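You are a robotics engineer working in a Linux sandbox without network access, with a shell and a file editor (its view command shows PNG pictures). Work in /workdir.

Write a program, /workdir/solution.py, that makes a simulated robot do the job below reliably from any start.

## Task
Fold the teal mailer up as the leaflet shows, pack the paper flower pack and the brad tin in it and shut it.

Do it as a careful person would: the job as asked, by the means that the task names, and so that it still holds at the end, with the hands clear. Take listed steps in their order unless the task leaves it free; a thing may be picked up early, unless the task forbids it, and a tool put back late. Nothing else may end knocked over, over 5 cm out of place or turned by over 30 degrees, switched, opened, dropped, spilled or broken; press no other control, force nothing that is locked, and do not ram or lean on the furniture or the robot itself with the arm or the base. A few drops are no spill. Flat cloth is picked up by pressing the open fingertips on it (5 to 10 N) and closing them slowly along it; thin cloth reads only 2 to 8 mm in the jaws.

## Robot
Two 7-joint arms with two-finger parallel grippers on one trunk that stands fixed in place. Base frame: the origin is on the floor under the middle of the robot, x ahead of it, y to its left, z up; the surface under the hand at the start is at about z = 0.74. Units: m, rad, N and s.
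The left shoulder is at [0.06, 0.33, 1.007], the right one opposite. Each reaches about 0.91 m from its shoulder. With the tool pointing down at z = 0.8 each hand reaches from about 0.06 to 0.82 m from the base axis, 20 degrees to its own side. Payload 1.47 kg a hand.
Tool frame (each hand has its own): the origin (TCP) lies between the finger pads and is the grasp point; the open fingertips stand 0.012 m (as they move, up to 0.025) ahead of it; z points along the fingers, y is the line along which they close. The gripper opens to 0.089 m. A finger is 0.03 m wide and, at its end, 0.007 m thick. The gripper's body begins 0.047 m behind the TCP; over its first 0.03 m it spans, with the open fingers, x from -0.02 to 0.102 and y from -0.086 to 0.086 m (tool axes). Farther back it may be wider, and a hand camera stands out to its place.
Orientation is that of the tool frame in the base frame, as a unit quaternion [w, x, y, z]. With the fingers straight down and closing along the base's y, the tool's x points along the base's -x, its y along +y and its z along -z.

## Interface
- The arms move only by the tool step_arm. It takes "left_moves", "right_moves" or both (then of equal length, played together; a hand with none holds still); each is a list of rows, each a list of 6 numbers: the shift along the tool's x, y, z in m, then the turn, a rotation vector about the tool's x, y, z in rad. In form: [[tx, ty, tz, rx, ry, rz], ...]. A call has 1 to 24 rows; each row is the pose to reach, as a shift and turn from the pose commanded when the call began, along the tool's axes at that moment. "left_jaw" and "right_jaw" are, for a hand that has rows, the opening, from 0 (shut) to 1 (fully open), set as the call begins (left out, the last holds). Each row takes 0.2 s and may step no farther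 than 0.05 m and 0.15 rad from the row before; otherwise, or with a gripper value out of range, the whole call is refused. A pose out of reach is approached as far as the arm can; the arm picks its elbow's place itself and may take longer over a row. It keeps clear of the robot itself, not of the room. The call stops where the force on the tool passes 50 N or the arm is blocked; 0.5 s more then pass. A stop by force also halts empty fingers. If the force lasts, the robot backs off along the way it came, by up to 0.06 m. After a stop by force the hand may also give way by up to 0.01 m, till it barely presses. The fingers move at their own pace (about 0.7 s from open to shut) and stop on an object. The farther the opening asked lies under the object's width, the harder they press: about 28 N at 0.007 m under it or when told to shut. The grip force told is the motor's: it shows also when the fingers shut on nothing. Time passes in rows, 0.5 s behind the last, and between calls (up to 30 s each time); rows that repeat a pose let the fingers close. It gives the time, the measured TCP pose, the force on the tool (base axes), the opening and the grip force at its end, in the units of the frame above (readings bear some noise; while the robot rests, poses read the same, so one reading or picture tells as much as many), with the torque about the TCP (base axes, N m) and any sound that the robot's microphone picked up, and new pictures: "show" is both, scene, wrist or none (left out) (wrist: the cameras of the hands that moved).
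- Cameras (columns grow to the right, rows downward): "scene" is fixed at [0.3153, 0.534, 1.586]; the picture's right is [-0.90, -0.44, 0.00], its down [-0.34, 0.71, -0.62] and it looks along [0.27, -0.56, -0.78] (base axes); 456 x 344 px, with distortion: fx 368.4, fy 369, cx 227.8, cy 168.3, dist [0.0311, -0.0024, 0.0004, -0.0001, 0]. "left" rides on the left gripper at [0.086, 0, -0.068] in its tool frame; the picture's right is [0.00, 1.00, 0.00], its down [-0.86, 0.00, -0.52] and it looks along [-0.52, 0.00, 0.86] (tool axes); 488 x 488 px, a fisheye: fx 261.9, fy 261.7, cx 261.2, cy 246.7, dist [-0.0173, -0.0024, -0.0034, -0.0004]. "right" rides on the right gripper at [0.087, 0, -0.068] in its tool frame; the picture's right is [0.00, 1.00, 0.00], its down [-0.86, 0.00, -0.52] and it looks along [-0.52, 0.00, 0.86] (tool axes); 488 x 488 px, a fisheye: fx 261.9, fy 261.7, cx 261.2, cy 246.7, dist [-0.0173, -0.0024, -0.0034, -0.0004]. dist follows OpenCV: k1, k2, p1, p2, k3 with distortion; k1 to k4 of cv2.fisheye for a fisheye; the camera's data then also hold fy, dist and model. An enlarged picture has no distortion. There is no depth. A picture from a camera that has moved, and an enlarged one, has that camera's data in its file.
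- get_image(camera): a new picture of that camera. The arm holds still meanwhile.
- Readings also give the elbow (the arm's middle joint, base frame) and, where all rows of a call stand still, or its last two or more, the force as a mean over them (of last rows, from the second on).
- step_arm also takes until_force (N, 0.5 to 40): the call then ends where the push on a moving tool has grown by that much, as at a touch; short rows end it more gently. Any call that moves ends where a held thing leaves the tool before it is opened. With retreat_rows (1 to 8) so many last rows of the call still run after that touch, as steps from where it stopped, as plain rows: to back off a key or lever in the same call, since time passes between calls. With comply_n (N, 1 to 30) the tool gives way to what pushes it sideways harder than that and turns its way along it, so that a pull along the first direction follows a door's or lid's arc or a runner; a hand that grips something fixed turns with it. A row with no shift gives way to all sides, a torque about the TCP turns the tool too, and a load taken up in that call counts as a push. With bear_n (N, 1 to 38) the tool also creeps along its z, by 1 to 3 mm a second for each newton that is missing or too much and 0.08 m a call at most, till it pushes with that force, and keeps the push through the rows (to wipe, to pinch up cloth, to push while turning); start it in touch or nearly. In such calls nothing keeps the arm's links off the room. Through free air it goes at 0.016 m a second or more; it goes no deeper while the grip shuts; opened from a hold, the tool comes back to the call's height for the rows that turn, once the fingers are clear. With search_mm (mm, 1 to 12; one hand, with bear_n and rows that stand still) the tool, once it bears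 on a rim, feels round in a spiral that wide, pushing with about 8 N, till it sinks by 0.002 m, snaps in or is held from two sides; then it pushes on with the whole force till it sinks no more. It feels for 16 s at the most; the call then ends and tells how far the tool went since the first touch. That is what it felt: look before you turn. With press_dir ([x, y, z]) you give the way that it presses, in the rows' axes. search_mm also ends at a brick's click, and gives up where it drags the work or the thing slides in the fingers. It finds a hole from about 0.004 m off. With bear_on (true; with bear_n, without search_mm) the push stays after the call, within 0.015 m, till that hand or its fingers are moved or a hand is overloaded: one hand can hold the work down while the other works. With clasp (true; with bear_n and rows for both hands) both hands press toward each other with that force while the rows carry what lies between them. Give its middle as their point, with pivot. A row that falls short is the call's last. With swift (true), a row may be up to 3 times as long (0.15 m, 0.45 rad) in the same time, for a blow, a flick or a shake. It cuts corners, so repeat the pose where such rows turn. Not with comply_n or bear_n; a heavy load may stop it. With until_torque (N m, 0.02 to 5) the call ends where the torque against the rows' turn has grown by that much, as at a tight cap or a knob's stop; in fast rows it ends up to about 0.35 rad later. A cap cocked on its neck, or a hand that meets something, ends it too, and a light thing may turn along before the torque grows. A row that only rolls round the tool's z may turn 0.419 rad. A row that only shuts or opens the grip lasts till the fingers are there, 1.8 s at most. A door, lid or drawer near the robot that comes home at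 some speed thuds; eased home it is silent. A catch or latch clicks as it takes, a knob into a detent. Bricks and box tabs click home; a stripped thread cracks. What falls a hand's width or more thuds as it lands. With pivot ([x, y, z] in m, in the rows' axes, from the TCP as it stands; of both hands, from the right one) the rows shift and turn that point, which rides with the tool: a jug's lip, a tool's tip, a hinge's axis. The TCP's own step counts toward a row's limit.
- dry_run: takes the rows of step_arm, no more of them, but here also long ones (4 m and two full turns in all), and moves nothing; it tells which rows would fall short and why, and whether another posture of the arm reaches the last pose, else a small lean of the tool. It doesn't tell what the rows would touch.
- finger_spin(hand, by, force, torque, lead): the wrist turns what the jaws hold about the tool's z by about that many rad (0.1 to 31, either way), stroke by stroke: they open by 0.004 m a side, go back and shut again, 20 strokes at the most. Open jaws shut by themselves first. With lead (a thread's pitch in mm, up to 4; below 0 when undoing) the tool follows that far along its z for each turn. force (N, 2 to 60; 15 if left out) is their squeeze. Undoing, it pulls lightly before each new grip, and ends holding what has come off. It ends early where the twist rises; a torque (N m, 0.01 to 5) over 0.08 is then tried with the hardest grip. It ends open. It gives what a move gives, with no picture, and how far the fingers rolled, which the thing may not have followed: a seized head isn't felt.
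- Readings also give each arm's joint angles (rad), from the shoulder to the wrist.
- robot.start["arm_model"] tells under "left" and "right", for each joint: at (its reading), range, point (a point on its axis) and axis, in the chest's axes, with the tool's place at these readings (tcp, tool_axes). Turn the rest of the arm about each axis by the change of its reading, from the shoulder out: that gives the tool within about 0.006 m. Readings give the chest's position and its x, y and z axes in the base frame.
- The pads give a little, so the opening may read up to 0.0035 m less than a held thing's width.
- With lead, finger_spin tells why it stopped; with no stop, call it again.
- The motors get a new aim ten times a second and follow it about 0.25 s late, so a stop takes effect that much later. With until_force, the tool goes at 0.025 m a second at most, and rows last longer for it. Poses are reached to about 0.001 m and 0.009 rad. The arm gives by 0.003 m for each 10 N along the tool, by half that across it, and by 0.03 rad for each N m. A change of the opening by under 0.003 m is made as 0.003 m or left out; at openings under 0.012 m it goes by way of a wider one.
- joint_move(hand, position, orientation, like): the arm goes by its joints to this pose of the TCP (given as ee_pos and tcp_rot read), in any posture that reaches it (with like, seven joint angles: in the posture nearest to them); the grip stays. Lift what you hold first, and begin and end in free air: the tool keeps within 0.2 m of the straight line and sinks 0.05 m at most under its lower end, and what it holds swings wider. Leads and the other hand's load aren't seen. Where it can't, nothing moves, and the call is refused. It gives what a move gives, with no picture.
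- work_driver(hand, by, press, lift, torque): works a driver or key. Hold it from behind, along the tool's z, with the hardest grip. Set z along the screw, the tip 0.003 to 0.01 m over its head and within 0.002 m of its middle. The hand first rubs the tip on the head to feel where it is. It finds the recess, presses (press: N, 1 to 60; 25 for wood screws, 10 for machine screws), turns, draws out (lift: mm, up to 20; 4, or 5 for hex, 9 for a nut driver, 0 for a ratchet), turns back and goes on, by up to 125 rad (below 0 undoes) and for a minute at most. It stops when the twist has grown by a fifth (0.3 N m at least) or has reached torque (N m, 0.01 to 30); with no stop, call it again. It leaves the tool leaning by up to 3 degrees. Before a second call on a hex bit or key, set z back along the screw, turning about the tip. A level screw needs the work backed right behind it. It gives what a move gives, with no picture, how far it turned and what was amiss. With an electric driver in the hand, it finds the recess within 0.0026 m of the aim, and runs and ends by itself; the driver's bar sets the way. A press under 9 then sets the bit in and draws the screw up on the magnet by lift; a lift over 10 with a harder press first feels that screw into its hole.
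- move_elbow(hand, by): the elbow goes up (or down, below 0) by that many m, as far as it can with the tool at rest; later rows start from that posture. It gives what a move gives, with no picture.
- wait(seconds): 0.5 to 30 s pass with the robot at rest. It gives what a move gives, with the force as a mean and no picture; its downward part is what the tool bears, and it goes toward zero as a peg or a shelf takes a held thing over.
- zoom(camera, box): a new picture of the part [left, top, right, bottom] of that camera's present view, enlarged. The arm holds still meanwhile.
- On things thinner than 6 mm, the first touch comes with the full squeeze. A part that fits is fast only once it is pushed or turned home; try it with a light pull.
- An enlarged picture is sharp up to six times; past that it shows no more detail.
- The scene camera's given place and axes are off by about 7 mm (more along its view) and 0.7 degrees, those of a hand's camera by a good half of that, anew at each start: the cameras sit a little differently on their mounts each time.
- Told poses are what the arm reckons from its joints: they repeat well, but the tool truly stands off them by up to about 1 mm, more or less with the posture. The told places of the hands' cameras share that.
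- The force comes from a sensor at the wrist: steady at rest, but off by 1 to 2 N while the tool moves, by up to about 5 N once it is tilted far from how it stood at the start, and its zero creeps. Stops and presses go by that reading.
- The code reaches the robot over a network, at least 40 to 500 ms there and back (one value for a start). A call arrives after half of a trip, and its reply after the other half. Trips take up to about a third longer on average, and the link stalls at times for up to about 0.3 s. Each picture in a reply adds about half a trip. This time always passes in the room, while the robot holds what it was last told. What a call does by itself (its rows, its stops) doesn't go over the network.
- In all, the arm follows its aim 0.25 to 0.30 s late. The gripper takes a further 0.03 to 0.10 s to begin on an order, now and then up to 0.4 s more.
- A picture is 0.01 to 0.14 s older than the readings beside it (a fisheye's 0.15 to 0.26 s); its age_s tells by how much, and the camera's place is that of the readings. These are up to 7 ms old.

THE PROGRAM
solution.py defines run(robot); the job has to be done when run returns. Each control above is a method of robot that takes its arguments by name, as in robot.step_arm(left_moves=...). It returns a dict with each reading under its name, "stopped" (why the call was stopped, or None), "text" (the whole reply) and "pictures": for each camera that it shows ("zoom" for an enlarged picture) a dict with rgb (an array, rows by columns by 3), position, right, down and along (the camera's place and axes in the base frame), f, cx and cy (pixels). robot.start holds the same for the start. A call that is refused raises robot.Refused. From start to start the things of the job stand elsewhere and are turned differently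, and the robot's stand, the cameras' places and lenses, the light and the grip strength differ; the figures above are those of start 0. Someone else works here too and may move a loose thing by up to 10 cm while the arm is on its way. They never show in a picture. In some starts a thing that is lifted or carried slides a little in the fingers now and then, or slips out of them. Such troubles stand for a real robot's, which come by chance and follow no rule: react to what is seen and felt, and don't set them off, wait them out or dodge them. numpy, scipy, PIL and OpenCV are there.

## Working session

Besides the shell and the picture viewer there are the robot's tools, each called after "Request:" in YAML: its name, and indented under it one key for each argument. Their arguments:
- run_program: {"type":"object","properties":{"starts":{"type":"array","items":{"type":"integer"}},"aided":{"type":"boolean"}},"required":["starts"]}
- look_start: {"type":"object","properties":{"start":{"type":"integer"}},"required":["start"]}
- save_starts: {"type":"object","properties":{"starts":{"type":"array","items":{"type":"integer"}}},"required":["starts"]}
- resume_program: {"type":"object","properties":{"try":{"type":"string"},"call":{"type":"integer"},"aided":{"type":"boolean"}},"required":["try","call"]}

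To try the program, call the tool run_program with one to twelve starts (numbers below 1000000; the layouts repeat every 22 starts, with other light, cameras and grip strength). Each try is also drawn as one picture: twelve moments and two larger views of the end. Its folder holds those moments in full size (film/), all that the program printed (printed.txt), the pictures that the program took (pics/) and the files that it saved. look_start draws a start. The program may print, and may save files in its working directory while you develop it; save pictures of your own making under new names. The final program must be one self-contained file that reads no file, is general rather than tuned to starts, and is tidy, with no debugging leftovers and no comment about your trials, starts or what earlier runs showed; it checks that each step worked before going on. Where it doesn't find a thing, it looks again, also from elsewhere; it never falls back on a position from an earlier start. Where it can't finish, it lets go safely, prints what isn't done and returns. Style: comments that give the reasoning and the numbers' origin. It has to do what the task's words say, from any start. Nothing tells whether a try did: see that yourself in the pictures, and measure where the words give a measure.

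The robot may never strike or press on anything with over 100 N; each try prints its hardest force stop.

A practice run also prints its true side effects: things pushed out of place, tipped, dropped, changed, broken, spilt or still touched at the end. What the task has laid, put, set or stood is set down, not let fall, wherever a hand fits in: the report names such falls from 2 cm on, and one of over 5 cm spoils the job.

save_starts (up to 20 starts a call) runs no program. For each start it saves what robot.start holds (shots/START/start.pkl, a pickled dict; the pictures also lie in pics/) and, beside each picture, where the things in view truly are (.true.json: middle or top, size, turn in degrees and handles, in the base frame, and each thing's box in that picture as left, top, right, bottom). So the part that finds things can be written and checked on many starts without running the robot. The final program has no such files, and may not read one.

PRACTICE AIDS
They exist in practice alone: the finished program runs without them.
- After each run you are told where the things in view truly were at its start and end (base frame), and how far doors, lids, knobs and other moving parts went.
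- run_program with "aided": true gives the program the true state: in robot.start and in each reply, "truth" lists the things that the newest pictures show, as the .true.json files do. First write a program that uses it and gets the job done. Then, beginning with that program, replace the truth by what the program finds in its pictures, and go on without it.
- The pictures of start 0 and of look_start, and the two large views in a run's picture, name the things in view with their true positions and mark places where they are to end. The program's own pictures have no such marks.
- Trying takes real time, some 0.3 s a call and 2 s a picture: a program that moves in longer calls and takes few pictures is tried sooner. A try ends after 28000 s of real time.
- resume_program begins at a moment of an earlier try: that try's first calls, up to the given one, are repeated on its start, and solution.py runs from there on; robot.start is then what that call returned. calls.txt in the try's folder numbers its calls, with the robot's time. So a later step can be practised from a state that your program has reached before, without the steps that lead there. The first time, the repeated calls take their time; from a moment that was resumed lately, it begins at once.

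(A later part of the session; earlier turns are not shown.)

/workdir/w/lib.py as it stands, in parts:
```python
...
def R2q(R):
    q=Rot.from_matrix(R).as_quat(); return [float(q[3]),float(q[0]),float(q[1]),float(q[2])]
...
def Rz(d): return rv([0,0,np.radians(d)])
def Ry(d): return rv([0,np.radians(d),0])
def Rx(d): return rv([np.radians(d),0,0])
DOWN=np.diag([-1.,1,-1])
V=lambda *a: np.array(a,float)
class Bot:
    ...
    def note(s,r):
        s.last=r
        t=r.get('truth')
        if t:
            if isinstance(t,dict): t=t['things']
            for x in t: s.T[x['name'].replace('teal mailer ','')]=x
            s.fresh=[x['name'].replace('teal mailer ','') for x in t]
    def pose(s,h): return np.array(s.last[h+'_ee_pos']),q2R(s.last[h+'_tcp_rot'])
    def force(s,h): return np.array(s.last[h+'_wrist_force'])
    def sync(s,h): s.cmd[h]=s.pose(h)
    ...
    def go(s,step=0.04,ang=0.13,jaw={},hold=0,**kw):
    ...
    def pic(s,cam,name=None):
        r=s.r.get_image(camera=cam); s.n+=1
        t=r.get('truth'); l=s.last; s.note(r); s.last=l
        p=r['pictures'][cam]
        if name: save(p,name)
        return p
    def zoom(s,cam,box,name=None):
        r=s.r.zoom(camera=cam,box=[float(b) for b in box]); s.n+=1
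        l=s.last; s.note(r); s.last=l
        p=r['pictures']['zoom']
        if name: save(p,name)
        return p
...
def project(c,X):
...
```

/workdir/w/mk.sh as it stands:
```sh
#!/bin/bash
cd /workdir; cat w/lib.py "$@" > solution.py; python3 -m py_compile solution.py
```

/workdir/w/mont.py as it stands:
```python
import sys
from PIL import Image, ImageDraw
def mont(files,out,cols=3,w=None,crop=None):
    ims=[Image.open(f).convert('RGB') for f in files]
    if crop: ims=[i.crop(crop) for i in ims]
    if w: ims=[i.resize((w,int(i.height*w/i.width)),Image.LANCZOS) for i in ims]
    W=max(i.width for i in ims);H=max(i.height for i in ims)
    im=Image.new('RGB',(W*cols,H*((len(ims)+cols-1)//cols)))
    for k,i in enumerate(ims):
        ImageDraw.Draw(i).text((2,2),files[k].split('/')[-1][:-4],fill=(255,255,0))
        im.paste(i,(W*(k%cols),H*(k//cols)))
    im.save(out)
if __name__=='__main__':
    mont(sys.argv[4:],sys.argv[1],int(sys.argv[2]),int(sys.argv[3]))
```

View /workdir/w/a.png

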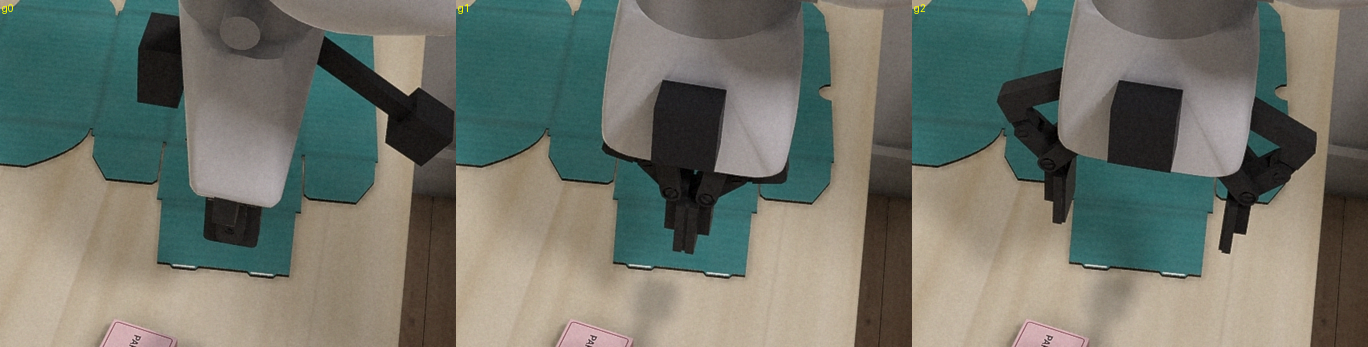

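View /workdir/w/b.png

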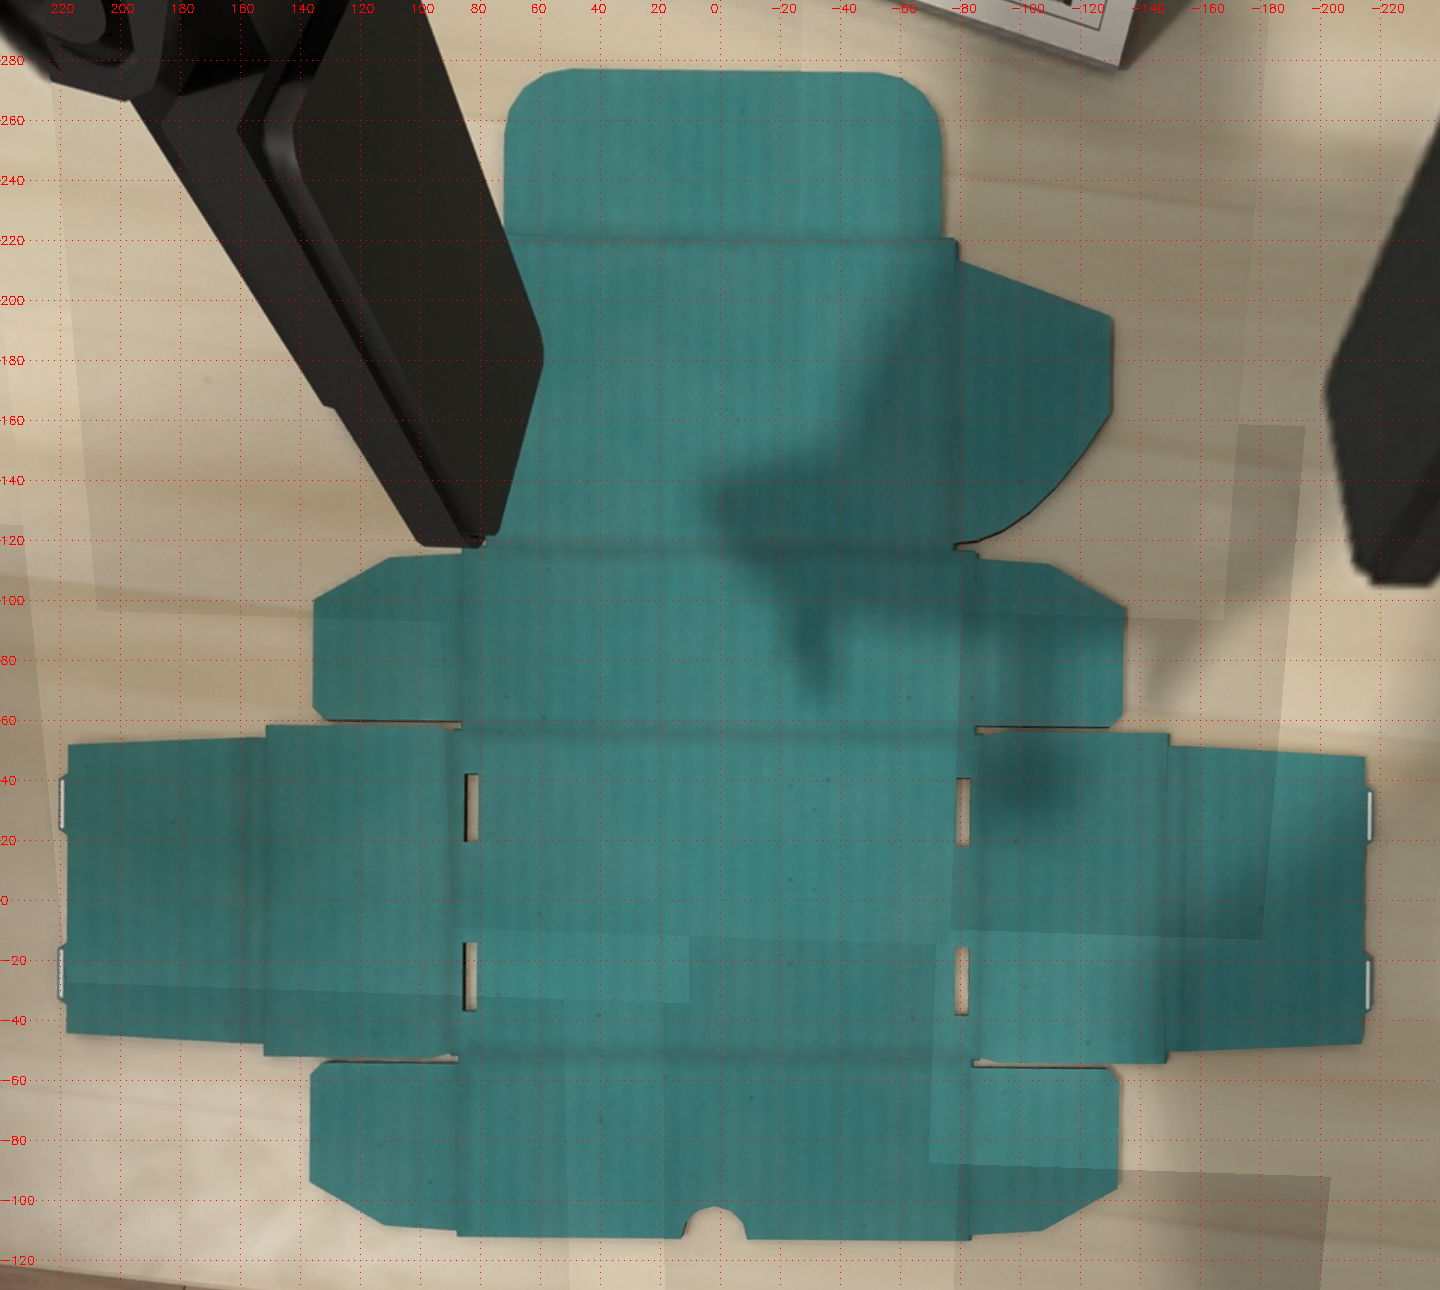

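```bash
cd /workdir; cat >> w/lib.py <<'E'
TIP=0.0255
class Dev(Bot):
    def __init__(s,robot):
        super().__init__(robot); s.c=None
        if 'teal mailer' in s.T: s.frame()
    def frame(s):
        m=s.T['teal mailer']; s.c=np.array(m['centre']); s.c[2]=0.74; th=m['yaw']+90
        a,b=s.T.get('left outer wall'),s.T.get('right outer wall')
        if a and b and 'left outer wall' in s.fresh and 'right outer wall' in s.fresh:
            d=np.array(a['pivot'])-b['pivot']; th=np.degrees(np.arctan2(d[1],d[0]))-90
        s.th=th; s.R=Rz(th)
    def W(s,u,v,z): return s.c+s.R@V(u,v,z)/1000
    def at(s,u,v,z,R,off=(0,0,0)):
        "tip point (offset in tool axes, mm) at mailer coords; R in mailer frame"
        Rw=s.R@R
        return s.W(u,v,z)-Rw@(V(0,0,TIP)+V(*off)/1000),Rw
    def tip(s,h,off=(0,0,0)):
        p,R=s.pose(h); return s.R.T@(p+R@(V(0,0,TIP)+V(*off)/1000)-s.c)*1000
    def F(s,h): return s.R.T@s.force(h)
    def ang(s,*names):
        if not names: names=[k for k in s.T if 'now' in s.T[k] and abs(s.T[k]['now'])>0.9]
        sh=lambda k:''.join(w[0] for w in k.split()).upper()
        m=s.T['teal mailer']
        return ' '.join(f"{sh(k)}={s.T[k]['now']:.0f}{'' if k in s.fresh else '?'}" for k in names if k in s.T)+f" | M {s.R.T@(np.array(m['centre'])-s.c)*1000} {m['yaw']+90-s.th:.0f} t{m['tilt']}"
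    def rep(s,msg,*names):
        print(f"[{s.n}] {msg}: L{s.tip('left')} F{s.F('left')} R{s.tip('right')} F{s.F('right')}",s.ang(*names))
    def snap(s,name,u=20,v=0,z=40,size=0.2):
        c=s.r.start['pictures'].get('scene') if 'pictures' in s.r.start else None
        if c is None: c=getattr(s,'sc',None) or s.pic('scene')
        s.sc=c
        X=s.W(u,v,z); x,y=project(c,X); w=size*c['f']/((X-c['position'])@c['along'])
        return s.zoom('scene',[max(0,x-w),max(0,y-.75*w),min(456,x+w),min(344,y+.75*w)],name)
E
cat > w/e2.py <<'E'
def run(robot):
    b=Dev(robot)
    RL=Rx(-35)@DOWN; RR=Rx(0)@DOWN
    b.go(left=[b.at(10,40,60,RL)],right=[b.at(-125,-50,60,RR)],jaw={'left':0,'right':0},hold=2)
    b.go(left=[b.at(10,40,15,RL)],right=[b.at(-100,-50,10,RR)])
    b.go(left=[b.at(10,40,0,RL)],step=0.002,until_force=6); b.rep('hold')
    b.go(right=[b.at(-100,-50,0,RR)],step=0.001,until_force=2); b.rep('card')
    b.go(right=[b.at(-100,-50,10,RR),b.at(-100,-160,10,RR)])
    b.go(right=[b.at(-100,-160,-3,RR)],step=0.001,until_force=2); b.rep('table')
    b.go(right=[b.at(-100,-160,10,RR),b.at(-135,-50,10,RR),b.at(-135,-50,0,RR)])
    b.go(left=[b.cmd['left']],bear_n=10,bear_on=True,hold=4); b.rep('bear')
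    b.go(right=[b.at(-125,-50,0,RR)],step=0.001,until_force=3); b.rep('edge')
    b.snap('s0')
    u0=b.tip('right')[0]
    for k,a in enumerate((3,6,10,20,30,45)):
        t=np.radians(a)
        b.go(right=[b.at(u0+0.5+61*(1-np.cos(t)),-50,min(61*np.sin(t),35),RR)],step=0.002,hold=2); b.rep(f'arc {a}','front wall')
        if k in (2,5): b.snap(f's1{k}'); b.rep('pic','front wall')
    for u in (-90,-70,-60,-50,-40):
        b.go(right=[b.at(u,-50,35,RR)],step=0.005,hold=2); b.snap(f'p{-u}'); b.rep(f'push {u}','front wall')
        b.go(right=[b.at(-135,-50,35,RR)],step=0.01); b.snap(f'q{-u}'); b.rep(f'free {u}','front wall')
    robot.wait(seconds=20); b.snap('w'); b.rep('later','front wall')
E
w/mk.sh w/e2.py
```

```text
(no output)
```

Request:
run_program:
  starts: [13]
  aided: true

```text
start 13: the program ran to its end; ended at 86 s after 40 calls; force stops 0; side effects: mailer is still touched; picture: runs/005_start13/film.png
truly, at the start (base frame, m): teal mailer middle [0.536, -0.007, 0.741], turned -84.0 degrees; paper flower pack middle [0.558, 0.322, 0.749], turned 82.0 degrees; teal mailer inside top [0.54, -0.007, 0.743], turned -84.0 degrees; brad tin middle [0.56, -0.358, 0.749], turned 81.0 degrees; teal mailer left inner wall middle [0.516, 0.178, 0.741], turned to 0.0 degrees (shut 90.0, open 0.0); teal mailer left wall top middle [0.519, 0.145, 0.741], turned to 0.0 degrees (shut 90.0, open 0.0); teal mailer right inner wall middle [0.556, -0.192, 0.741], turned to 0.0 degrees (shut 90.0, open 0.0); teal mailer right wall top middle [0.552, -0.159, 0.741], turned to 0.0 degrees (shut 90.0, open 0.0); teal mailer left outer wall middle [0.523, 0.111, 0.741], turned to -0.0 degrees (shut 90.0, open 0.0); teal mailer right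 front ear middle [0.465, -0.124, 0.741], turned to -0.0 degrees (shut 90.0, open 0.0); teal mailer left front ear middle [0.442, 0.092, 0.741], turned to -0.0 degrees (shut 90.0, open 0.0); teal mailer right outer wall middle [0.549, -0.125, 0.741], turned to -0.0 degrees (shut 90.0, open 0.0); teal mailer left back ear middle [0.606, 0.11, 0.741], turned to 0.0 degrees (shut 90.0, open 0.0); teal mailer right back ear middle [0.63, -0.106, 0.741], turned to 0.0 degrees (shut 90.0, open 0.0); teal mailer front wall middle [0.453, -0.016, 0.741], turned to 0.0 degrees (shut 90.0, open 0.0); teal mailer left lid wing middle [0.691, 0.11, 0.741], turned to 0.0 degrees (shut 90.0, open 0.0)
truly, at the end (base frame, m): teal mailer middle [0.539, -0.012, 0.741], turned -84.0 degrees; paper flower pack middle [0.558, 0.322, 0.749], turned 82.0 degrees; teal mailer inside top [0.543, -0.011, 0.743], turned -84.0 degrees; brad tin middle [0.56, -0.358, 0.749], turned 81.0 degrees; teal mailer left outer wall middle [0.526, 0.106, 0.741], turned to 0.0 degrees (shut 90.0, open 0.0); teal mailer front wall middle [0.456, -0.021, 0.742], turned to 1.0 degrees (shut 90.0, open 0.0); teal mailer left back ear middle [0.609, 0.105, 0.742], turned to 0.0 degrees (shut 90.0, open 0.0); teal mailer back wall middle [0.622, -0.003, 0.741], turned to 0.0 degrees (shut 90.0, open 0.0); teal mailer right front ear middle [0.469, -0.129, 0.742], turned to -0.0 degrees (shut 90.0, open 0.0); teal mailer left wall top middle [0.522, 0.14, 0.742], turned to -0.0 degrees (shut 90.0, open 0.0); teal mailer left front ear middle [0.445, 0.087, 0.742], turned to 0.0 degrees (shut 90.0, open 0.0); teal mailer left inner wall middle [0.518, 0.173, 0.742], turned to -0.0 degrees (shut 90.0, open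 0.0); teal mailer left lid wing middle [0.694, 0.105, 0.741], turned to 0.0 degrees (shut 90.0, open 0.0); teal mailer right outer wall middle [0.552, -0.13, 0.741], turned to 0.0 degrees (shut 90.0, open 0.0); teal mailer lid middle [0.704, 0.007, 0.742], turned to -0.0 degrees (shut 90.0, open 0.0); teal mailer right back ear middle [0.633, -0.111, 0.742], turned to 0.0 degrees (shut 90.0, open 0.0)
truly, parts that move: teal mailer left inner wall turns from 90 (shut) to 0 (open) degrees: 0 at the start, 0 to 0 on the way, -0 at the end; teal mailer left wall top turns from 90 (shut) to 0 (open) degrees: 0 at the start, 0 to 0 on the way, -0 at the end; teal mailer right inner wall turns from 90 (shut) to 0 (open) degrees: 0 at the start, 0 to 0 on the way, -0 at the end; teal mailer right wall top turns from 90 (shut) to 0 (open) degrees: 0 at the start, 0 to 0 on the way, -0 at the end; teal mailer left outer wall turns from 90 (shut) to 0 (open) degrees: -0 at the start, -0 to -0 on the way, 0 at the end; teal mailer right front ear turns from 90 (shut) to 0 (open) degrees: -0 at the start, -0 to -0 on the way, -0 at the end; teal mailer left front ear turns from 90 (shut) to 0 (open) degrees: -0 at the start, -0 to -0 on the way, 0 at the end; teal mailer right outer wall turns from 90 (shut) to 0 (open) degrees: -0 at the start, -0 to -0 on the way, 0 at the end
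.9  3.1  8.9] R[-135.9  -50.2    0.2] F[0.  0.1 0.1]  | M [ 1.6 -4.2  1. ] -0 t0
[9] edge: L[11.7 34.6  3.8] F[-0.4  3.5 10.5] R[-126.4  -50.2    0.1] F[-2.   0.   0.8]  | M [ 2.6 -4.3  1. ] -0 t0
[11] arc 3: L[11.7 34.5  3.8] F[-0.2  3.1 10.2] R[-126.2  -50.     3.9] F[-0.1  0.   0.1] FW=1 | M [ 2.6 -4.3  1. ] -0 t0
[12] arc 6: L[11.8 34.5  3.8] F[-0.2  3.  10.2] R[-126.5  -50.1    6.8] F[0.2 0.2 0. ] FW=1 | M [ 2.6 -4.3  1. ] -0 t0
[13] arc 10: L[11.8 34.4  3.8] F[-0.1  3.  10.2] R[-125.7  -49.9   11.1] F[ 0.1 -0.  -0.1] FW=1 | M [ 2.6 -4.3  1. ] -0 t0
[14] pic: L[11.8 34.4  3.8] F[-0.1  3.  10.2] R[-125.7  -49.9   11.1] F[ 0.1 -0.  -0.1] FW=1 | M [ 2.6 -4.3  1. ] -0 t0
[15] arc 20: L[11.8 34.4  3.8] F[ 0.   2.9 10.1] R[-122.9  -50.2   21.2] F[ 0.1 -0.3 -0.1] FW=1 | M [ 2.6 -4.3  1. ] -0 t0
[16] arc 30: L[11.8 34.3  3.8] F[ 0.   2.8 10.2] R[-118.4  -50.2   31. ] F[ 0.3 -0.1 -0.1] FW=1 | M [ 2.6 -4.3  1. ] -0 t0
[17] arc 45: L[11.8 34.3  3.8] F[ 0.1  2.7 10.2] R[-109.   -49.9   35.2] F[0.1 0.1 0.2] FW=1 | M [ 2.4 -5.3  1. ] -0 t0
[18] pic: L[11.8 34.3  3.8] F[ 0.1  2.7 10.2] R[-109.   -49.9   35.2] F[0.1 0.1 0.2] FW=1 | M [ 2.4 -5.3  1. ] -0 t0
[20] push -90: L[11.8 34.2  3.8] F[ 0.1  2.8 10.1] R[-90.6 -50.   34.8] F[0.  0.  0.1] FW=1 | M [ 2.4 -5.3  1. ] -0 t0
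[22] free -90: L[11.8 34.2  3.8] F[0.3 2.6 9.9] R[-135.4  -49.9   35. ] F[ 0.1 -0.1  0.2] FW=1 | M [ 2.4 -5.3  1. ] -0 t0
[24] push -70: L[11.8 34.1  3.8] F[ 0.1  2.4 10.1] R[-70.8 -50.1  35.1] F[ 0.3 -0.3 -0.1] FW=1 | M [ 2.4 -5.3  1. ] -0 t0
[26] free -70: L[11.8 34.1  3.8] F[0.4 2.5 9.8] R[-135.5  -50.5   35.7] F[ 0.1 -0.   0. ] FW=1 | M [ 2.4 -5.3  1. ] -0 t0
[28] push -60: L[11.7 34.   3.8] F[0.2 2.1 9.9] R[-60.4 -50.   34.8] F[0.  0.2 0. ] FW=1 | M [ 2.4 -5.3  1. ] -0 t0
[30] free -60: L[11.7 34.   3.8] F[0.3 2.1 9.8] R[-136.2  -50.3   35.5] F[ 0.4 -0.2 -0.3] FW=1 | M [ 2.4 -5.3  1. ] -0 t0
[32] push -50: L[11.8 33.9  3.8] F[0.2 2.1 9.9] R[-50.7 -50.4  35. ] F[ 0.3  0.1 -0.3] FW=1 | M [ 2.4 -5.3  1. ] -0 t0
[34] free -50: L[11.7 33.8  3.8] F[-0.2  3.4 10.3] R[-135.5  -50.1   35.3] F[ 0.3 -0.  -0.1] FW=1 | M [ 2.4 -5.3  1. ] -0 t0
[36] push -40: L[11.8 33.7  3.8] F[-0.3  3.2 10.5] R[-40.5 -49.9  35.3] F[ 0.2 -0.1  0.1] FW=1 | M [ 2.4 -5.3  1. ] -0 t0
[38] free -40: L[11.8 33.7  3.8] F[ 0.3  1.8 10. ] R[-135.8  -50.3   35.4] F[ 0.2  0.1 -0.1] FW=1 | M [ 2.4 -5.3  1. ] -0 t0
[39] later: L[11.8 33.7  3.8] F[ 0.3  1.8 10. ] R[-135.8  -50.3   35.4] F[ 0.2  0.1 -0.1] FW=1 | M [ 2.4 -5.3  1. ] -0 t0
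```

```bash
cd /workdir; d=$(ls -d runs/* | tail -1); cut -c1-200 $d/printed.txt | grep -v "stopped in row.*as much as was asked"
```

```text
[3] hold: L[ 9.8 39.6  4.6] F[0.1 0.5 1.3] R[-100.5  -50.2    9.3] F[ 0.1 -0.   0. ]  | M [0. 0. 1.] -0 t0
[4] card: L[ 9.8 39.5  4.7] F[0.3 0.1 0.4] R[-100.7  -50.1    2.7] F[-0.1 -0.2  0.3]  | M [0. 0. 2.] -0 t0
[6] table: L[ 9.8 39.5  4.7] F[0.3 0.1 0.3] R[ -99.1 -159.9   -0.2] F[ 0.2 -0.   0.4]  | M [-0.1 -1.   1. ] -0 t0
   off left 5.2 ["left joints allow a turn about the tool's z of: [1.047, -6.283]"]
[8] bear: L[11.7 34.7  3.9] F[-0.9  3.1  8.9] R[-135.9  -50.2    0.2] F[0.  0.1 0.1]  | M [ 1.6 -4.2  1. ] -0 t0
[9] edge: L[11.7 34.6  3.8] F[-0.4  3.5 10.5] R[-126.4  -50.2    0.1] F[-2.   0.   0.8]  | M [ 2.6 -4.3  1. ] -0 t0
[11] arc 3: L[11.7 34.5  3.8] F[-0.2  3.1 10.2] R[-126.2  -50.     3.9] F[-0.1  0.   0.1] FW=1 | M [ 2.6 -4.3  1. ] -0 t0
[12] arc 6: L[11.8 34.5  3.8] F[-0.2  3.  10.2] R[-126.5  -50.1    6.8] F[0.2 0.2 0. ] FW=1 | M [ 2.6 -4.3  1. ] -0 t0
[13] arc 10: L[11.8 34.4  3.8] F[-0.1  3.  10.2] R[-125.7  -49.9   11.1] F[ 0.1 -0.  -0.1] FW=1 | M [ 2.6 -4.3  1. ] -0 t0
[14] pic: L[11.8 34.4  3.8] F[-0.1  3.  10.2] R[-125.7  -49.9   11.1] F[ 0.1 -0.  -0.1] FW=1 | M [ 2.6 -4.3  1. ] -0 t0
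[15] arc 20: L[11.8 34.4  3.8] F[ 0.   2.9 10.1] R[-122.9  -50.2   21.2] F[ 0.1 -0.3 -0.1] FW=1 | M [ 2.6 -4.3  1. ] -0 t0
[16] arc 30: L[11.8 34.3  3.8] F[ 0.   2.8 10.2] R[-118.4  -50.2   31. ] F[ 0.3 -0.1 -0.1] FW=1 | M [ 2.6 -4.3  1. ] -0 t0
[17] arc 45: L[11.8 34.3  3.8] F[ 0.1  2.7 10.2] R[-109.   -49.9   35.2] F[0.1 0.1 0.2] FW=1 | M [ 2.4 -5.3  1. ] -0 t0
[18] pic: L[11.8 34.3  3.8] F[ 0.1  2.7 10.2] R[-109.   -49.9   35.2] F[0.1 0.1 0.2] FW=1 | M [ 2.4 -5.3  1. ] -0 t0
[20] push -90: L[11.8 34.2  3.8] F[ 0.1  2.8 10.1] R[-90.6 -50.   34.8] F[0.  0.  0.1] FW=1 | M [ 2.4 -5.3  1. ] -0 t0
[22] free -90: L[11.8 34.2  3.8] F[0.3 2.6 9.9] R[-135.4  -49.9   35. ] F[ 0.1 -0.1  0.2] FW=1 | M [ 2.4 -5.3  1. ] -0 t0
[24] push -70: L[11.8 34.1  3.8] F[ 0.1  2.4 10.1] R[-70.8 -50.1  35.1] F[ 0.3 -0.3 -0.1] FW=1 | M [ 2.4 -5.3  1. ] -0 t0
[26] free -70: L[11.8 34.1  3.8] F[0.4 2.5 9.8] R[-135.5  -50.5   35.7] F[ 0.1 -0.   0. ] FW=1 | M [ 2.4 -5.3  1. ] -0 t0
[28] push -60: L[11.7 34.   3.8] F[0.2 2.1 9.9] R[-60.4 -50.   34.8] F[0.  0.2 0. ] FW=1 | M [ 2.4 -5.3  1. ] -0 t0
[30] free -60: L[11.7 34.   3.8] F[0.3 2.1 9.8] R[-136.2  -50.3   35.5] F[ 0.4 -0.2 -0.3] FW=1 | M [ 2.4 -5.3  1. ] -0 t0
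[32] push -50: L[11.8 33.9  3.8] F[0.2 2.1 9.9] R[-50.7 -50.4  35. ] F[ 0.3  0.1 -0.3] FW=1 | M [ 2.4 -5.3  1. ] -0 t0
[34] free -50: L[11.7 33.8  3.8] F[-0.2  3.4 10.3] R[-135.5  -50.1   35.3] F[ 0.3 -0.  -0.1] FW=1 | M [ 2.4 -5.3  1. ] -0 t0
[36] push -40: L[11.8 33.7  3.8] F[-0.3  3.2 10.5] R[-40.5 -49.9  35.3] F[ 0.2 -0.1  0.1] FW=1 | M [ 2.4 -5.3  1. ] -0 t0
[38] free -40: L[11.8 33.7  3.8] F[ 0.3  1.8 10. ] R[-135.8  -50.3   35.4] F[ 0.2  0.1 -0.1] FW=1 | M [ 2.4 -5.3  1. ] -0 t0
[39] later: L[11.8 33.7  3.8] F[ 0.3  1.8 10. ] R[-135.8  -50.3   35.4] F[ 0.2  0.1 -0.1] FW=1 | M [ 2.4 -5.3  1. ] -0 t0
```

```bash
cd /workdir; cat > w/e3.py <<'E'
def run(robot):
    b=Dev(robot)
    # left camera looks at the right fingers
    X=V(.5,-.02,.90)
    Rl=Rx(-59)@Rz(90)@DOWN
    print(Rl)
    cam=X+V(0,.17,0)
    b.go(left=[(V(.5,.3,.95),Rz(90)@DOWN)],right=[(V(.5,-.3,.95),DOWN)])
    Rl=Rx(-59)@Rz(-90)@DOWN
    Rl=Rx(-121+62)@Rz(90)@DOWN
    # camera axis in base
    for name,Rl in (('a',Rx(-90)@Rz(90)@DOWN),):
        ax=Rl@V(-.52,0,.86); print(ax)
        b.go(left=[(V(.5,.06,.87),Rl)],right=[(V(.5,-.04,.92),DOWN)],jaw={'left':1,'right':0.15},hold=3)
        for k,Rr in enumerate((DOWN,Rz(-90)@DOWN)):
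            b.go(right=[(V(.5,-.04,.92),Rr)])
            p=b.pic('left',f'a{k}'); x,y=project(p,V(.5,-.04,.915)); b.zoom('left',[x-60,y-60,x+60,y+60],f'b{k}')
    p=b.pic('right','c'); P,R=b.pose('right'); x,y=project(p,P+R@V(0,0,.015)); b.zoom('right',[x-60,y-60,x+60,y+60],'b2')
E
w/mk.sh w/e3.py; cat > w/last.sh <<'E'
#!/bin/bash
cd /workdir; d=$(ls -dt runs/*/ | head -1); echo $d; cut -c1-220 $d/printed.txt | grep -v "stopped in row.*as much as was asked"
E
chmod +x w/last.sh
```

```text
(no output)
```

Request:
run_program:
  starts: [13]
  aided: true

```text
start 13: the program ran to its end; ended at 14 s after 10 calls; force stops 0; side effects: none; picture: runs/006_start13/film.png
truly, at the start (base frame, m): teal mailer middle [0.536, -0.007, 0.741], turned -84.0 degrees; paper flower pack middle [0.558, 0.322, 0.749], turned 82.0 degrees; teal mailer inside top [0.54, -0.007, 0.743], turned -84.0 degrees; brad tin middle [0.56, -0.358, 0.749], turned 81.0 degrees; teal mailer left inner wall middle [0.516, 0.178, 0.741], turned to 0.0 degrees (shut 90.0, open 0.0); teal mailer left wall top middle [0.519, 0.145, 0.741], turned to 0.0 degrees (shut 90.0, open 0.0); teal mailer right inner wall middle [0.556, -0.192, 0.741], turned to 0.0 degrees (shut 90.0, open 0.0); teal mailer right wall top middle [0.552, -0.159, 0.741], turned to 0.0 degrees (shut 90.0, open 0.0); teal mailer left outer wall middle [0.523, 0.111, 0.741], turned to -0.0 degrees (shut 90.0, open 0.0); teal mailer right front ear middle [0.465, -0.124, 0.741], turned to -0.0 degrees (shut 90.0, open 0.0); teal mailer left front ear middle [0.442, 0.092, 0.741], turned to -0.0 degrees (shut 90.0, open 0.0); teal mailer right outer wall middle [0.549, -0.125, 0.741], turned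 to -0.0 degrees (shut 90.0, open 0.0); teal mailer left back ear middle [0.606, 0.11, 0.741], turned to 0.0 degrees (shut 90.0, open 0.0); teal mailer right back ear middle [0.63, -0.106, 0.741], turned to 0.0 degrees (shut 90.0, open 0.0); teal mailer front wall middle [0.453, -0.016, 0.741], turned to 0.0 degrees (shut 90.0, open 0.0); teal mailer left lid wing middle [0.691, 0.11, 0.741], turned to 0.0 degrees (shut 90.0, open 0.0)
truly, at the end (base frame, m): teal mailer middle [0.536, -0.007, 0.741], turned -84.0 degrees; paper flower pack middle [0.558, 0.322, 0.749], turned 82.0 degrees; teal mailer inside top [0.54, -0.007, 0.743], turned -84.0 degrees; brad tin middle [0.56, -0.358, 0.749], turned 81.0 degrees; teal mailer left outer wall middle [0.523, 0.111, 0.741], turned to -0.0 degrees (shut 90.0, open 0.0); teal mailer left front ear middle [0.442, 0.092, 0.741], turned to -0.0 degrees (shut 90.0, open 0.0); teal mailer left wall top middle [0.519, 0.145, 0.741], turned to 0.0 degrees (shut 90.0, open 0.0); teal mailer front wall middle [0.453, -0.016, 0.741], turned to 0.0 degrees (shut 90.0, open 0.0); teal mailer left back ear middle [0.606, 0.11, 0.741], turned to 0.0 degrees (shut 90.0, open 0.0); teal mailer left inner wall middle [0.516, 0.178, 0.741], turned to 0.0 degrees (shut 90.0, open 0.0); teal mailer back wall middle [0.62, 0.002, 0.741], turned to -0.0 degrees (shut 90.0, open 0.0); teal mailer right front ear middle [0.465, -0.124, 0.741], turned to -0.0 degrees (shut 90.0, open 0.0); teal mailer right outer wall middle [0.549, -0.125, 0.741], turned to -0.0 degrees (shut 90.0, open 0.0); teal mailer right wall top middle [0.552, -0.159, 0.741], turned to 0.0 degrees (shut 90.0, open 0.0); teal mailer right back ear middle [0.63, -0.106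, 0.741], turned to 0.0 degrees (shut 90.0, open 0.0); teal mailer left lid wing middle [0.691, 0.11, 0.741], turned to 0.0 degrees (shut 90.0, open 0.0)
truly, parts that move: teal mailer left inner wall turns from 90 (shut) to 0 (open) degrees: 0 at the start, 0 to 0 on the way, 0 at the end; teal mailer left wall top turns from 90 (shut) to 0 (open) degrees: 0 at the start, 0 to 0 on the way, 0 at the end; teal mailer right inner wall turns from 90 (shut) to 0 (open) degrees: 0 at the start, 0 to 0 on the way, 0 at the end; teal mailer right wall top turns from 90 (shut) to 0 (open) degrees: 0 at the start, 0 to 0 on the way, 0 at the end; teal mailer left outer wall turns from 90 (shut) to 0 (open) degrees: -0 at the start, -0 to -0 on the way, -0 at the end; teal mailer right front ear turns from 90 (shut) to 0 (open) degrees: -0 at the start, -0 to -0 on the way, -0 at the end; teal mailer left front ear turns from 90 (shut) to 0 (open) degrees: -0 at the start, -0 to -0 on the way, -0 at the end; teal mailer right outer wall turns from 90 (shut) to 0 (open) degrees: -0 at the start, -0 to -0 on the way, -0 at the end
[[-0.  -1.   0. ]
 [-0.5  0.  -0.9]
 [ 0.9 -0.  -0.5]]
[ 0.  -0.9 -0.5]
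```

```bash
cd /workdir; d=$(ls -dt runs/*/ | head -1); python3 w/mont.py w/a.png 3 0 $d/b{0,1,2}.png
```

```text
(no output)
```

View /workdir/w/a.png

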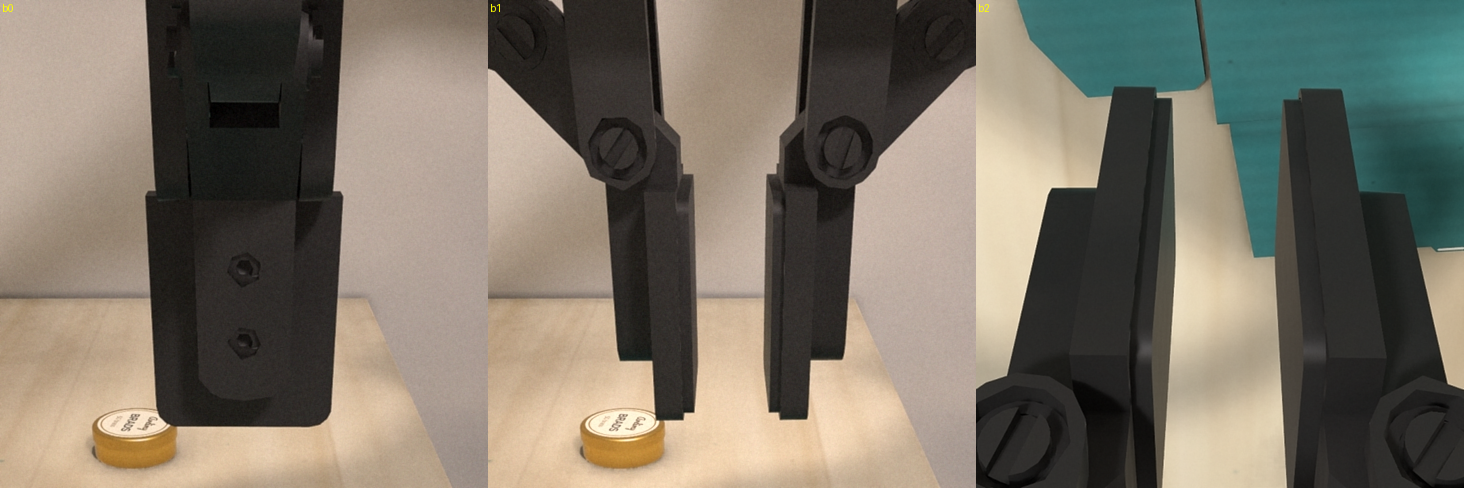

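```bash
cd /workdir; sed -i 's/^TIP=0.0255/TIP=0.025/' w/lib.py; cat >> w/lib.py <<'E'
def tipz(g): return 25.6-55+np.sqrt(55**2-(g/2-8.5)**2)-25.0
def pad(g,side): return (0,side*g/2,tipz(g))
def jm(b,h,pose,like=None):
    kw={} if like is None else {'like':like}
    r=b.r.joint_move(hand=h,position=[float(x) for x in pose[0]],orientation=R2q(pose[1]),**kw); b.note(r); b.n+=1; b.cmd[h]=pose
    return r
def tdir(b,h,d): return [float(x) for x in b.cmd[h][1].T@b.R@V(*d)]
def hold(b,h,u,v,R,f=15):
    b.go(**{h:[b.at(u,v,15,R)]},jaw={h:0})
    b.go(**{h:[b.at(u,v,0,R)]},step=0.002,until_force=3)
    b.go(**{h:[b.cmd[h]]},bear_n=f,bear_on=True,hold=4,press_dir=tdir(b,h,(0,0,-1))); b.sync(h)
E
cat > w/e2.py <<'E'
def run(robot):
    b=Dev(robot)
    RL=Rx(-30)@DOWN; RR=Ry(-5)@Rz(90)@DOWN   # tool y -> -u
    g=60; o=pad(g,1)
    jm(b,'right',b.at(-125,-50,150,RR,o)); print(b.last['right_joint angles'])
    b.go(left=[b.at(20,60,60,RL)],right=[b.at(-125,-50,60,RR,o)],jaw={'left':0,'right':g/88.8},hold=2)
    hold(b,'left',20,60,RL); b.rep('hold'); print(b.last['right_finger_gap'])
    b.go(right=[b.at(-122,-50,10,RR,o)])
    b.go(right=[b.at(-122,-50,-3,RR,o)],step=0.001,until_force=2); print('table',b.tip('right',o)); z0=b.tip('right',o)[2]
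    b.go(right=[b.at(-110,-50,z0+.2,RR,o)],step=0.001,until_force=2); print('edge',b.tip('right',o),b.F('right'))
    b.go(right=[b.cmd['right']],bear_n=4,press_dir=tdir(b,'right',(1,0,0)),hold=4); b.sync('right'); print('bear',b.tip('right',o),b.F('right'))
    for k in range(5):
        p,R=b.cmd['right']
        b.go(right=[(p+V(0,0,.002*(k+1)),R)],step=0.001,bear_n=4,press_dir=tdir(b,'right',(1,0,0))); b.sync('right')
        print('rise',b.tip('right',o),b.F('right')); b.snap(f'r{k}',-80,-30,20,.12); b.rep('pic','front wall')
    print(b.last['text'])
E
w/mk.sh w/e2.py
```

```text
(no output)
```

Request:
run_program:
  starts: [13]
  aided: true

```text
start 13: the program ran to its end; ended at 32 s after 19 calls; force stops 0; side effects: mailer is still touched; picture: runs/007_start13/film.png
truly, at the start (base frame, m): teal mailer middle [0.536, -0.007, 0.741], turned -84.0 degrees; paper flower pack middle [0.558, 0.322, 0.749], turned 82.0 degrees; teal mailer inside top [0.54, -0.007, 0.743], turned -84.0 degrees; brad tin middle [0.56, -0.358, 0.749], turned 81.0 degrees; teal mailer left inner wall middle [0.516, 0.178, 0.741], turned to 0.0 degrees (shut 90.0, open 0.0); teal mailer left wall top middle [0.519, 0.145, 0.741], turned to 0.0 degrees (shut 90.0, open 0.0); teal mailer right inner wall middle [0.556, -0.192, 0.741], turned to 0.0 degrees (shut 90.0, open 0.0); teal mailer right wall top middle [0.552, -0.159, 0.741], turned to 0.0 degrees (shut 90.0, open 0.0); teal mailer left outer wall middle [0.523, 0.111, 0.741], turned to -0.0 degrees (shut 90.0, open 0.0); teal mailer right front ear middle [0.465, -0.124, 0.741], turned to -0.0 degrees (shut 90.0, open 0.0); teal mailer left front ear middle [0.442, 0.092, 0.741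], turned to -0.0 degrees (shut 90.0, open 0.0); teal mailer right outer wall middle [0.549, -0.125, 0.741], turned to -0.0 degrees (shut 90.0, open 0.0); teal mailer left back ear middle [0.606, 0.11, 0.741], turned to 0.0 degrees (shut 90.0, open 0.0); teal mailer right back ear middle [0.63, -0.106, 0.741], turned to 0.0 degrees (shut 90.0, open 0.0); teal mailer front wall middle [0.453, -0.016, 0.741], turned to 0.0 degrees (shut 90.0, open 0.0); teal mailer left lid wing middle [0.691, 0.11, 0.741], turned to 0.0 degrees (shut 90.0, open 0.0)
truly, at the end (base frame, m): teal mailer middle [0.538, -0.008, 0.741], turned -83.0 degrees; paper flower pack middle [0.558, 0.322, 0.749], turned 82.0 degrees; teal mailer inside top [0.542, -0.007, 0.743], turned -83.0 degrees; brad tin middle [0.56, -0.358, 0.749], turned 81.0 degrees; teal mailer left outer wall middle [0.524, 0.11, 0.741], turned to 0.0 degrees (shut 90.0, open 0.0); teal mailer left back ear middle [0.607, 0.11, 0.742], turned to 0.0 degrees (shut 90.0, open 0.0); teal mailer front wall middle [0.455, -0.018, 0.742], turned to 0.6 degrees (shut 90.0, open 0.0); teal mailer right front ear middle [0.469, -0.125, 0.742], turned to -0.0 degrees (shut 90.0, open 0.0); teal mailer left wall top middle [0.52, 0.144, 0.742], turned to -0.0 degrees (shut 90.0, open 0.0); teal mailer back wall middle [0.622, 0.002, 0.741], turned to 0.0 degrees (shut 90.0, open 0.0); teal mailer right outer wall middle [0.552, -0.126, 0.742], turned to 0.0 degrees (shut 90.0, open 0.0); teal mailer left front ear middle [0.443, 0.09, 0.742], turned to 0.0 degrees (shut 90.0, open 0.0); teal mailer left inner wall middle [0.516, 0.177, 0.742], turned to -0.0 degrees (shut 90.0, open 0.0); teal mailer right wall top middle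 [0.556, -0.16, 0.742], turned to -0.0 degrees (shut 90.0, open 0.0); teal mailer left lid wing middle [0.692, 0.111, 0.741], turned to 0.0 degrees (shut 90.0, open 0.0); teal mailer right back ear middle [0.633, -0.106, 0.742], turned to -0.0 degrees (shut 90.0, open 0.0)
truly, parts that move: teal mailer left inner wall turns from 90 (shut) to 0 (open) degrees: 0 at the start, 0 to 0 on the way, -0 at the end; teal mailer left wall top turns from 90 (shut) to 0 (open) degrees: 0 at the start, 0 to 0 on the way, -0 at the end; teal mailer right inner wall turns from 90 (shut) to 0 (open) degrees: 0 at the start, 0 to 0 on the way, -0 at the end; teal mailer right wall top turns from 90 (shut) to 0 (open) degrees: 0 at the start, 0 to 0 on the way, -0 at the end; teal mailer left outer wall turns from 90 (shut) to 0 (open) degrees: -0 at the start, -0 to -0 on the way, 0 at the end; teal mailer right front ear turns from 90 (shut) to 0 (open) degrees: -0 at the start, -0 to -0 on the way, -0 at the end; teal mailer left front ear turns from 90 (shut) to 0 (open) degrees: -0 at the start, -0 to -0 on the way, 0 at the end; teal mailer right outer wall turns from 90 (shut) to 0 (open) degrees: -0 at the start, -0 to -0 on the way, 0 at the end
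.3  59.2] F[-0.  -0.2  0. ]  | M [0. 0. 1.] -0 t0
0.06
   stopped: stopped in row 12 (right hand): the force on the tool changed by as much as was asked; the commanded pose now lies on the row's line, as far along as the tool got
table [-123.   -50.     1.2]
   stopped: stopped in row 6 (right hand): the force on the tool changed by as much as was asked; the commanded pose now lies on the row's line, as far along as the tool got
edge [-119.5  -50.3    1.1] [-0.1  0.2  0.2]
   off right 7.0 ["right joints allow a turn about the tool's z of: [1.745, -5.934]"]
bear [-112.6  -50.7    1.2] [-2.8 -0.8  1.2]
rise [-111.6  -51.2    2.7] [-2.6 -0.6 -0.8]
[11] pic: L[20.9 58.8  3.4] F[-2.1  2.7 15. ] R[-81.4 -51.2   1.4] F[-2.6 -0.6 -0.8] FW=1 | M [ 0.9 -1.1  1. ] -0 t0
rise [-110.5  -51.6    5.2] [-3.5 -1.6 -1.3]
[13] pic: L[21.3 58.8  3.5] F[-1.8  2.4 14.9] R[-80.3 -51.6   3.9] F[-3.5 -1.6 -1.3] FW=4 | M [ 1.9 -1.2  1. ] 1 t0
   off right 7.8 ["right joints allow a turn about the tool's z of: [1.745, -5.76]"]
rise [-102.9  -50.3   13.1] [ 0.1 -0.   0. ]
[15] pic: L[21.5 58.6  3.3] F[-1.2  2.1 14.6] R[-72.7 -50.3  11.9] F[ 0.1 -0.   0. ] FW=1 | M [ 1.9 -1.2  1. ] 1 t0
   off right 13.1 ["right joints allow a turn about the tool's z of: [1.745, -5.76]"]
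rise [-89.8 -50.4  21.2] [ 0.4 -0.1 -0.1]
[17] pic: L[21.4 58.5  3.3] F[-1.1  2.1 14.6] R[-59.6 -50.4  20.1] F[ 0.4 -0.1 -0.1] FW=1 | M [ 1.9 -1.2  1. ] 1 t0
   off right 17.4 ["right joints allow a turn about the tool's z of: [1.745, -5.76]"]
rise [-72.4 -50.7  31.1] [ 0.2 -0.2  0. ]
[19] pic: L[21.5 58.5  3.3] F[-0.9  2.  14.4] R[-42.2 -50.7  30. ] F[ 0.2 -0.2  0. ] FW=1 | M [ 1.9 -1.2  1. ] 1 t0
time: 32.0
left_ee_pos: [0.5496, 0.0661, 0.7648]
left_tcp_rot: [0.018, -0.05, 0.963, -0.263]
left_wrist_force: [-1.1, 1.9, 14.4]
left_still pressing with: 15
left_torque: [-0.12, 0.07, -0.02]
left_finger_gap: 0.0
left_grasp_force: 22.3
left_joint angles: [2.546, -0.888, -2.18, 2.103, -0.541, 0.337, -2.44]
left_elbow: [0.2879, 0.4331, 1.1681]
right_ee_pos: [0.4973, -0.0622, 0.7949]
right_tcp_rot: [-0.033, 0.743, -0.667, 0.029]
right_wrist_force: [0.2, -0.2, 0.0]
right_torque: [0.03, 0.03, -0.01]
right_finger_gap: 0.06
right_grasp_force: 0.2
right_joint angles: [0.801, 0.367, -0.244, 2.145, 0.087, 0.564, 1.967]
right_elbow: [0.1749, -0.2289, 1.2622]
right joints allow a turn about the tool's z of: [1.745, -5.76]
chest position: [-0.0003, -0.0001, 1.0069]
chest axes: [[1.0, 0.0, 0.0003], [0.0, 1.0, 0.0], [-0.0003, 0.0, 1.0]]
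```

```bash
cd /workdir; cat > w/e2.py <<'E'
def run(robot):
    b=Dev(robot)
    RL=Rx(-30)@Rz(90)@DOWN@Rz(180); RR=Ry(-3)@Rz(90)@DOWN   # tool y -> -u
    g=80; o=pad(g,1); v=-35
    jm(b,'right',b.at(-125,-50,150,RR,o))
    jm(b,'left',b.at(0,60,150,RL))
    b.go(left=[b.at(0,40,60,RL)],right=[b.at(-125,v,60,RR,o)],jaw={'left':0,'right':g/88.8},hold=2)
    hold(b,'left',0,40,RL,30); b.rep('hold'); print(b.last['right_finger_gap'])
    b.go(right=[b.at(-118,v,6,RR,o)])
    b.go(right=[b.at(-118,v,-3,RR,o)],step=0.001,until_force=3); print('table',b.tip('right',o)); z0=b.tip('right',o)[2]
    b.go(right=[b.at(-110,v,z0,RR,o)],step=0.0005,until_force=4); print('edge',b.tip('right',o),b.F('right'))
    u0=b.tip('right',o)[0]+1
    for a in (0,1,2,3,4,6,8,11,15,20,25,30):
        t=np.radians(a)
        b.go(right=[b.at(u0+61*(1-np.cos(t)),v,z0+61*np.sin(t),RR,o)],step=0.001,hold=2)
        print('arc',a,b.tip('right',o),b.F('right'),b.F('left'),b.ang('front wall'))
    b.snap('a',-80,-30,20,.12); b.rep('pic')
E
w/mk.sh w/e2.py
```

```text
(no output)
```

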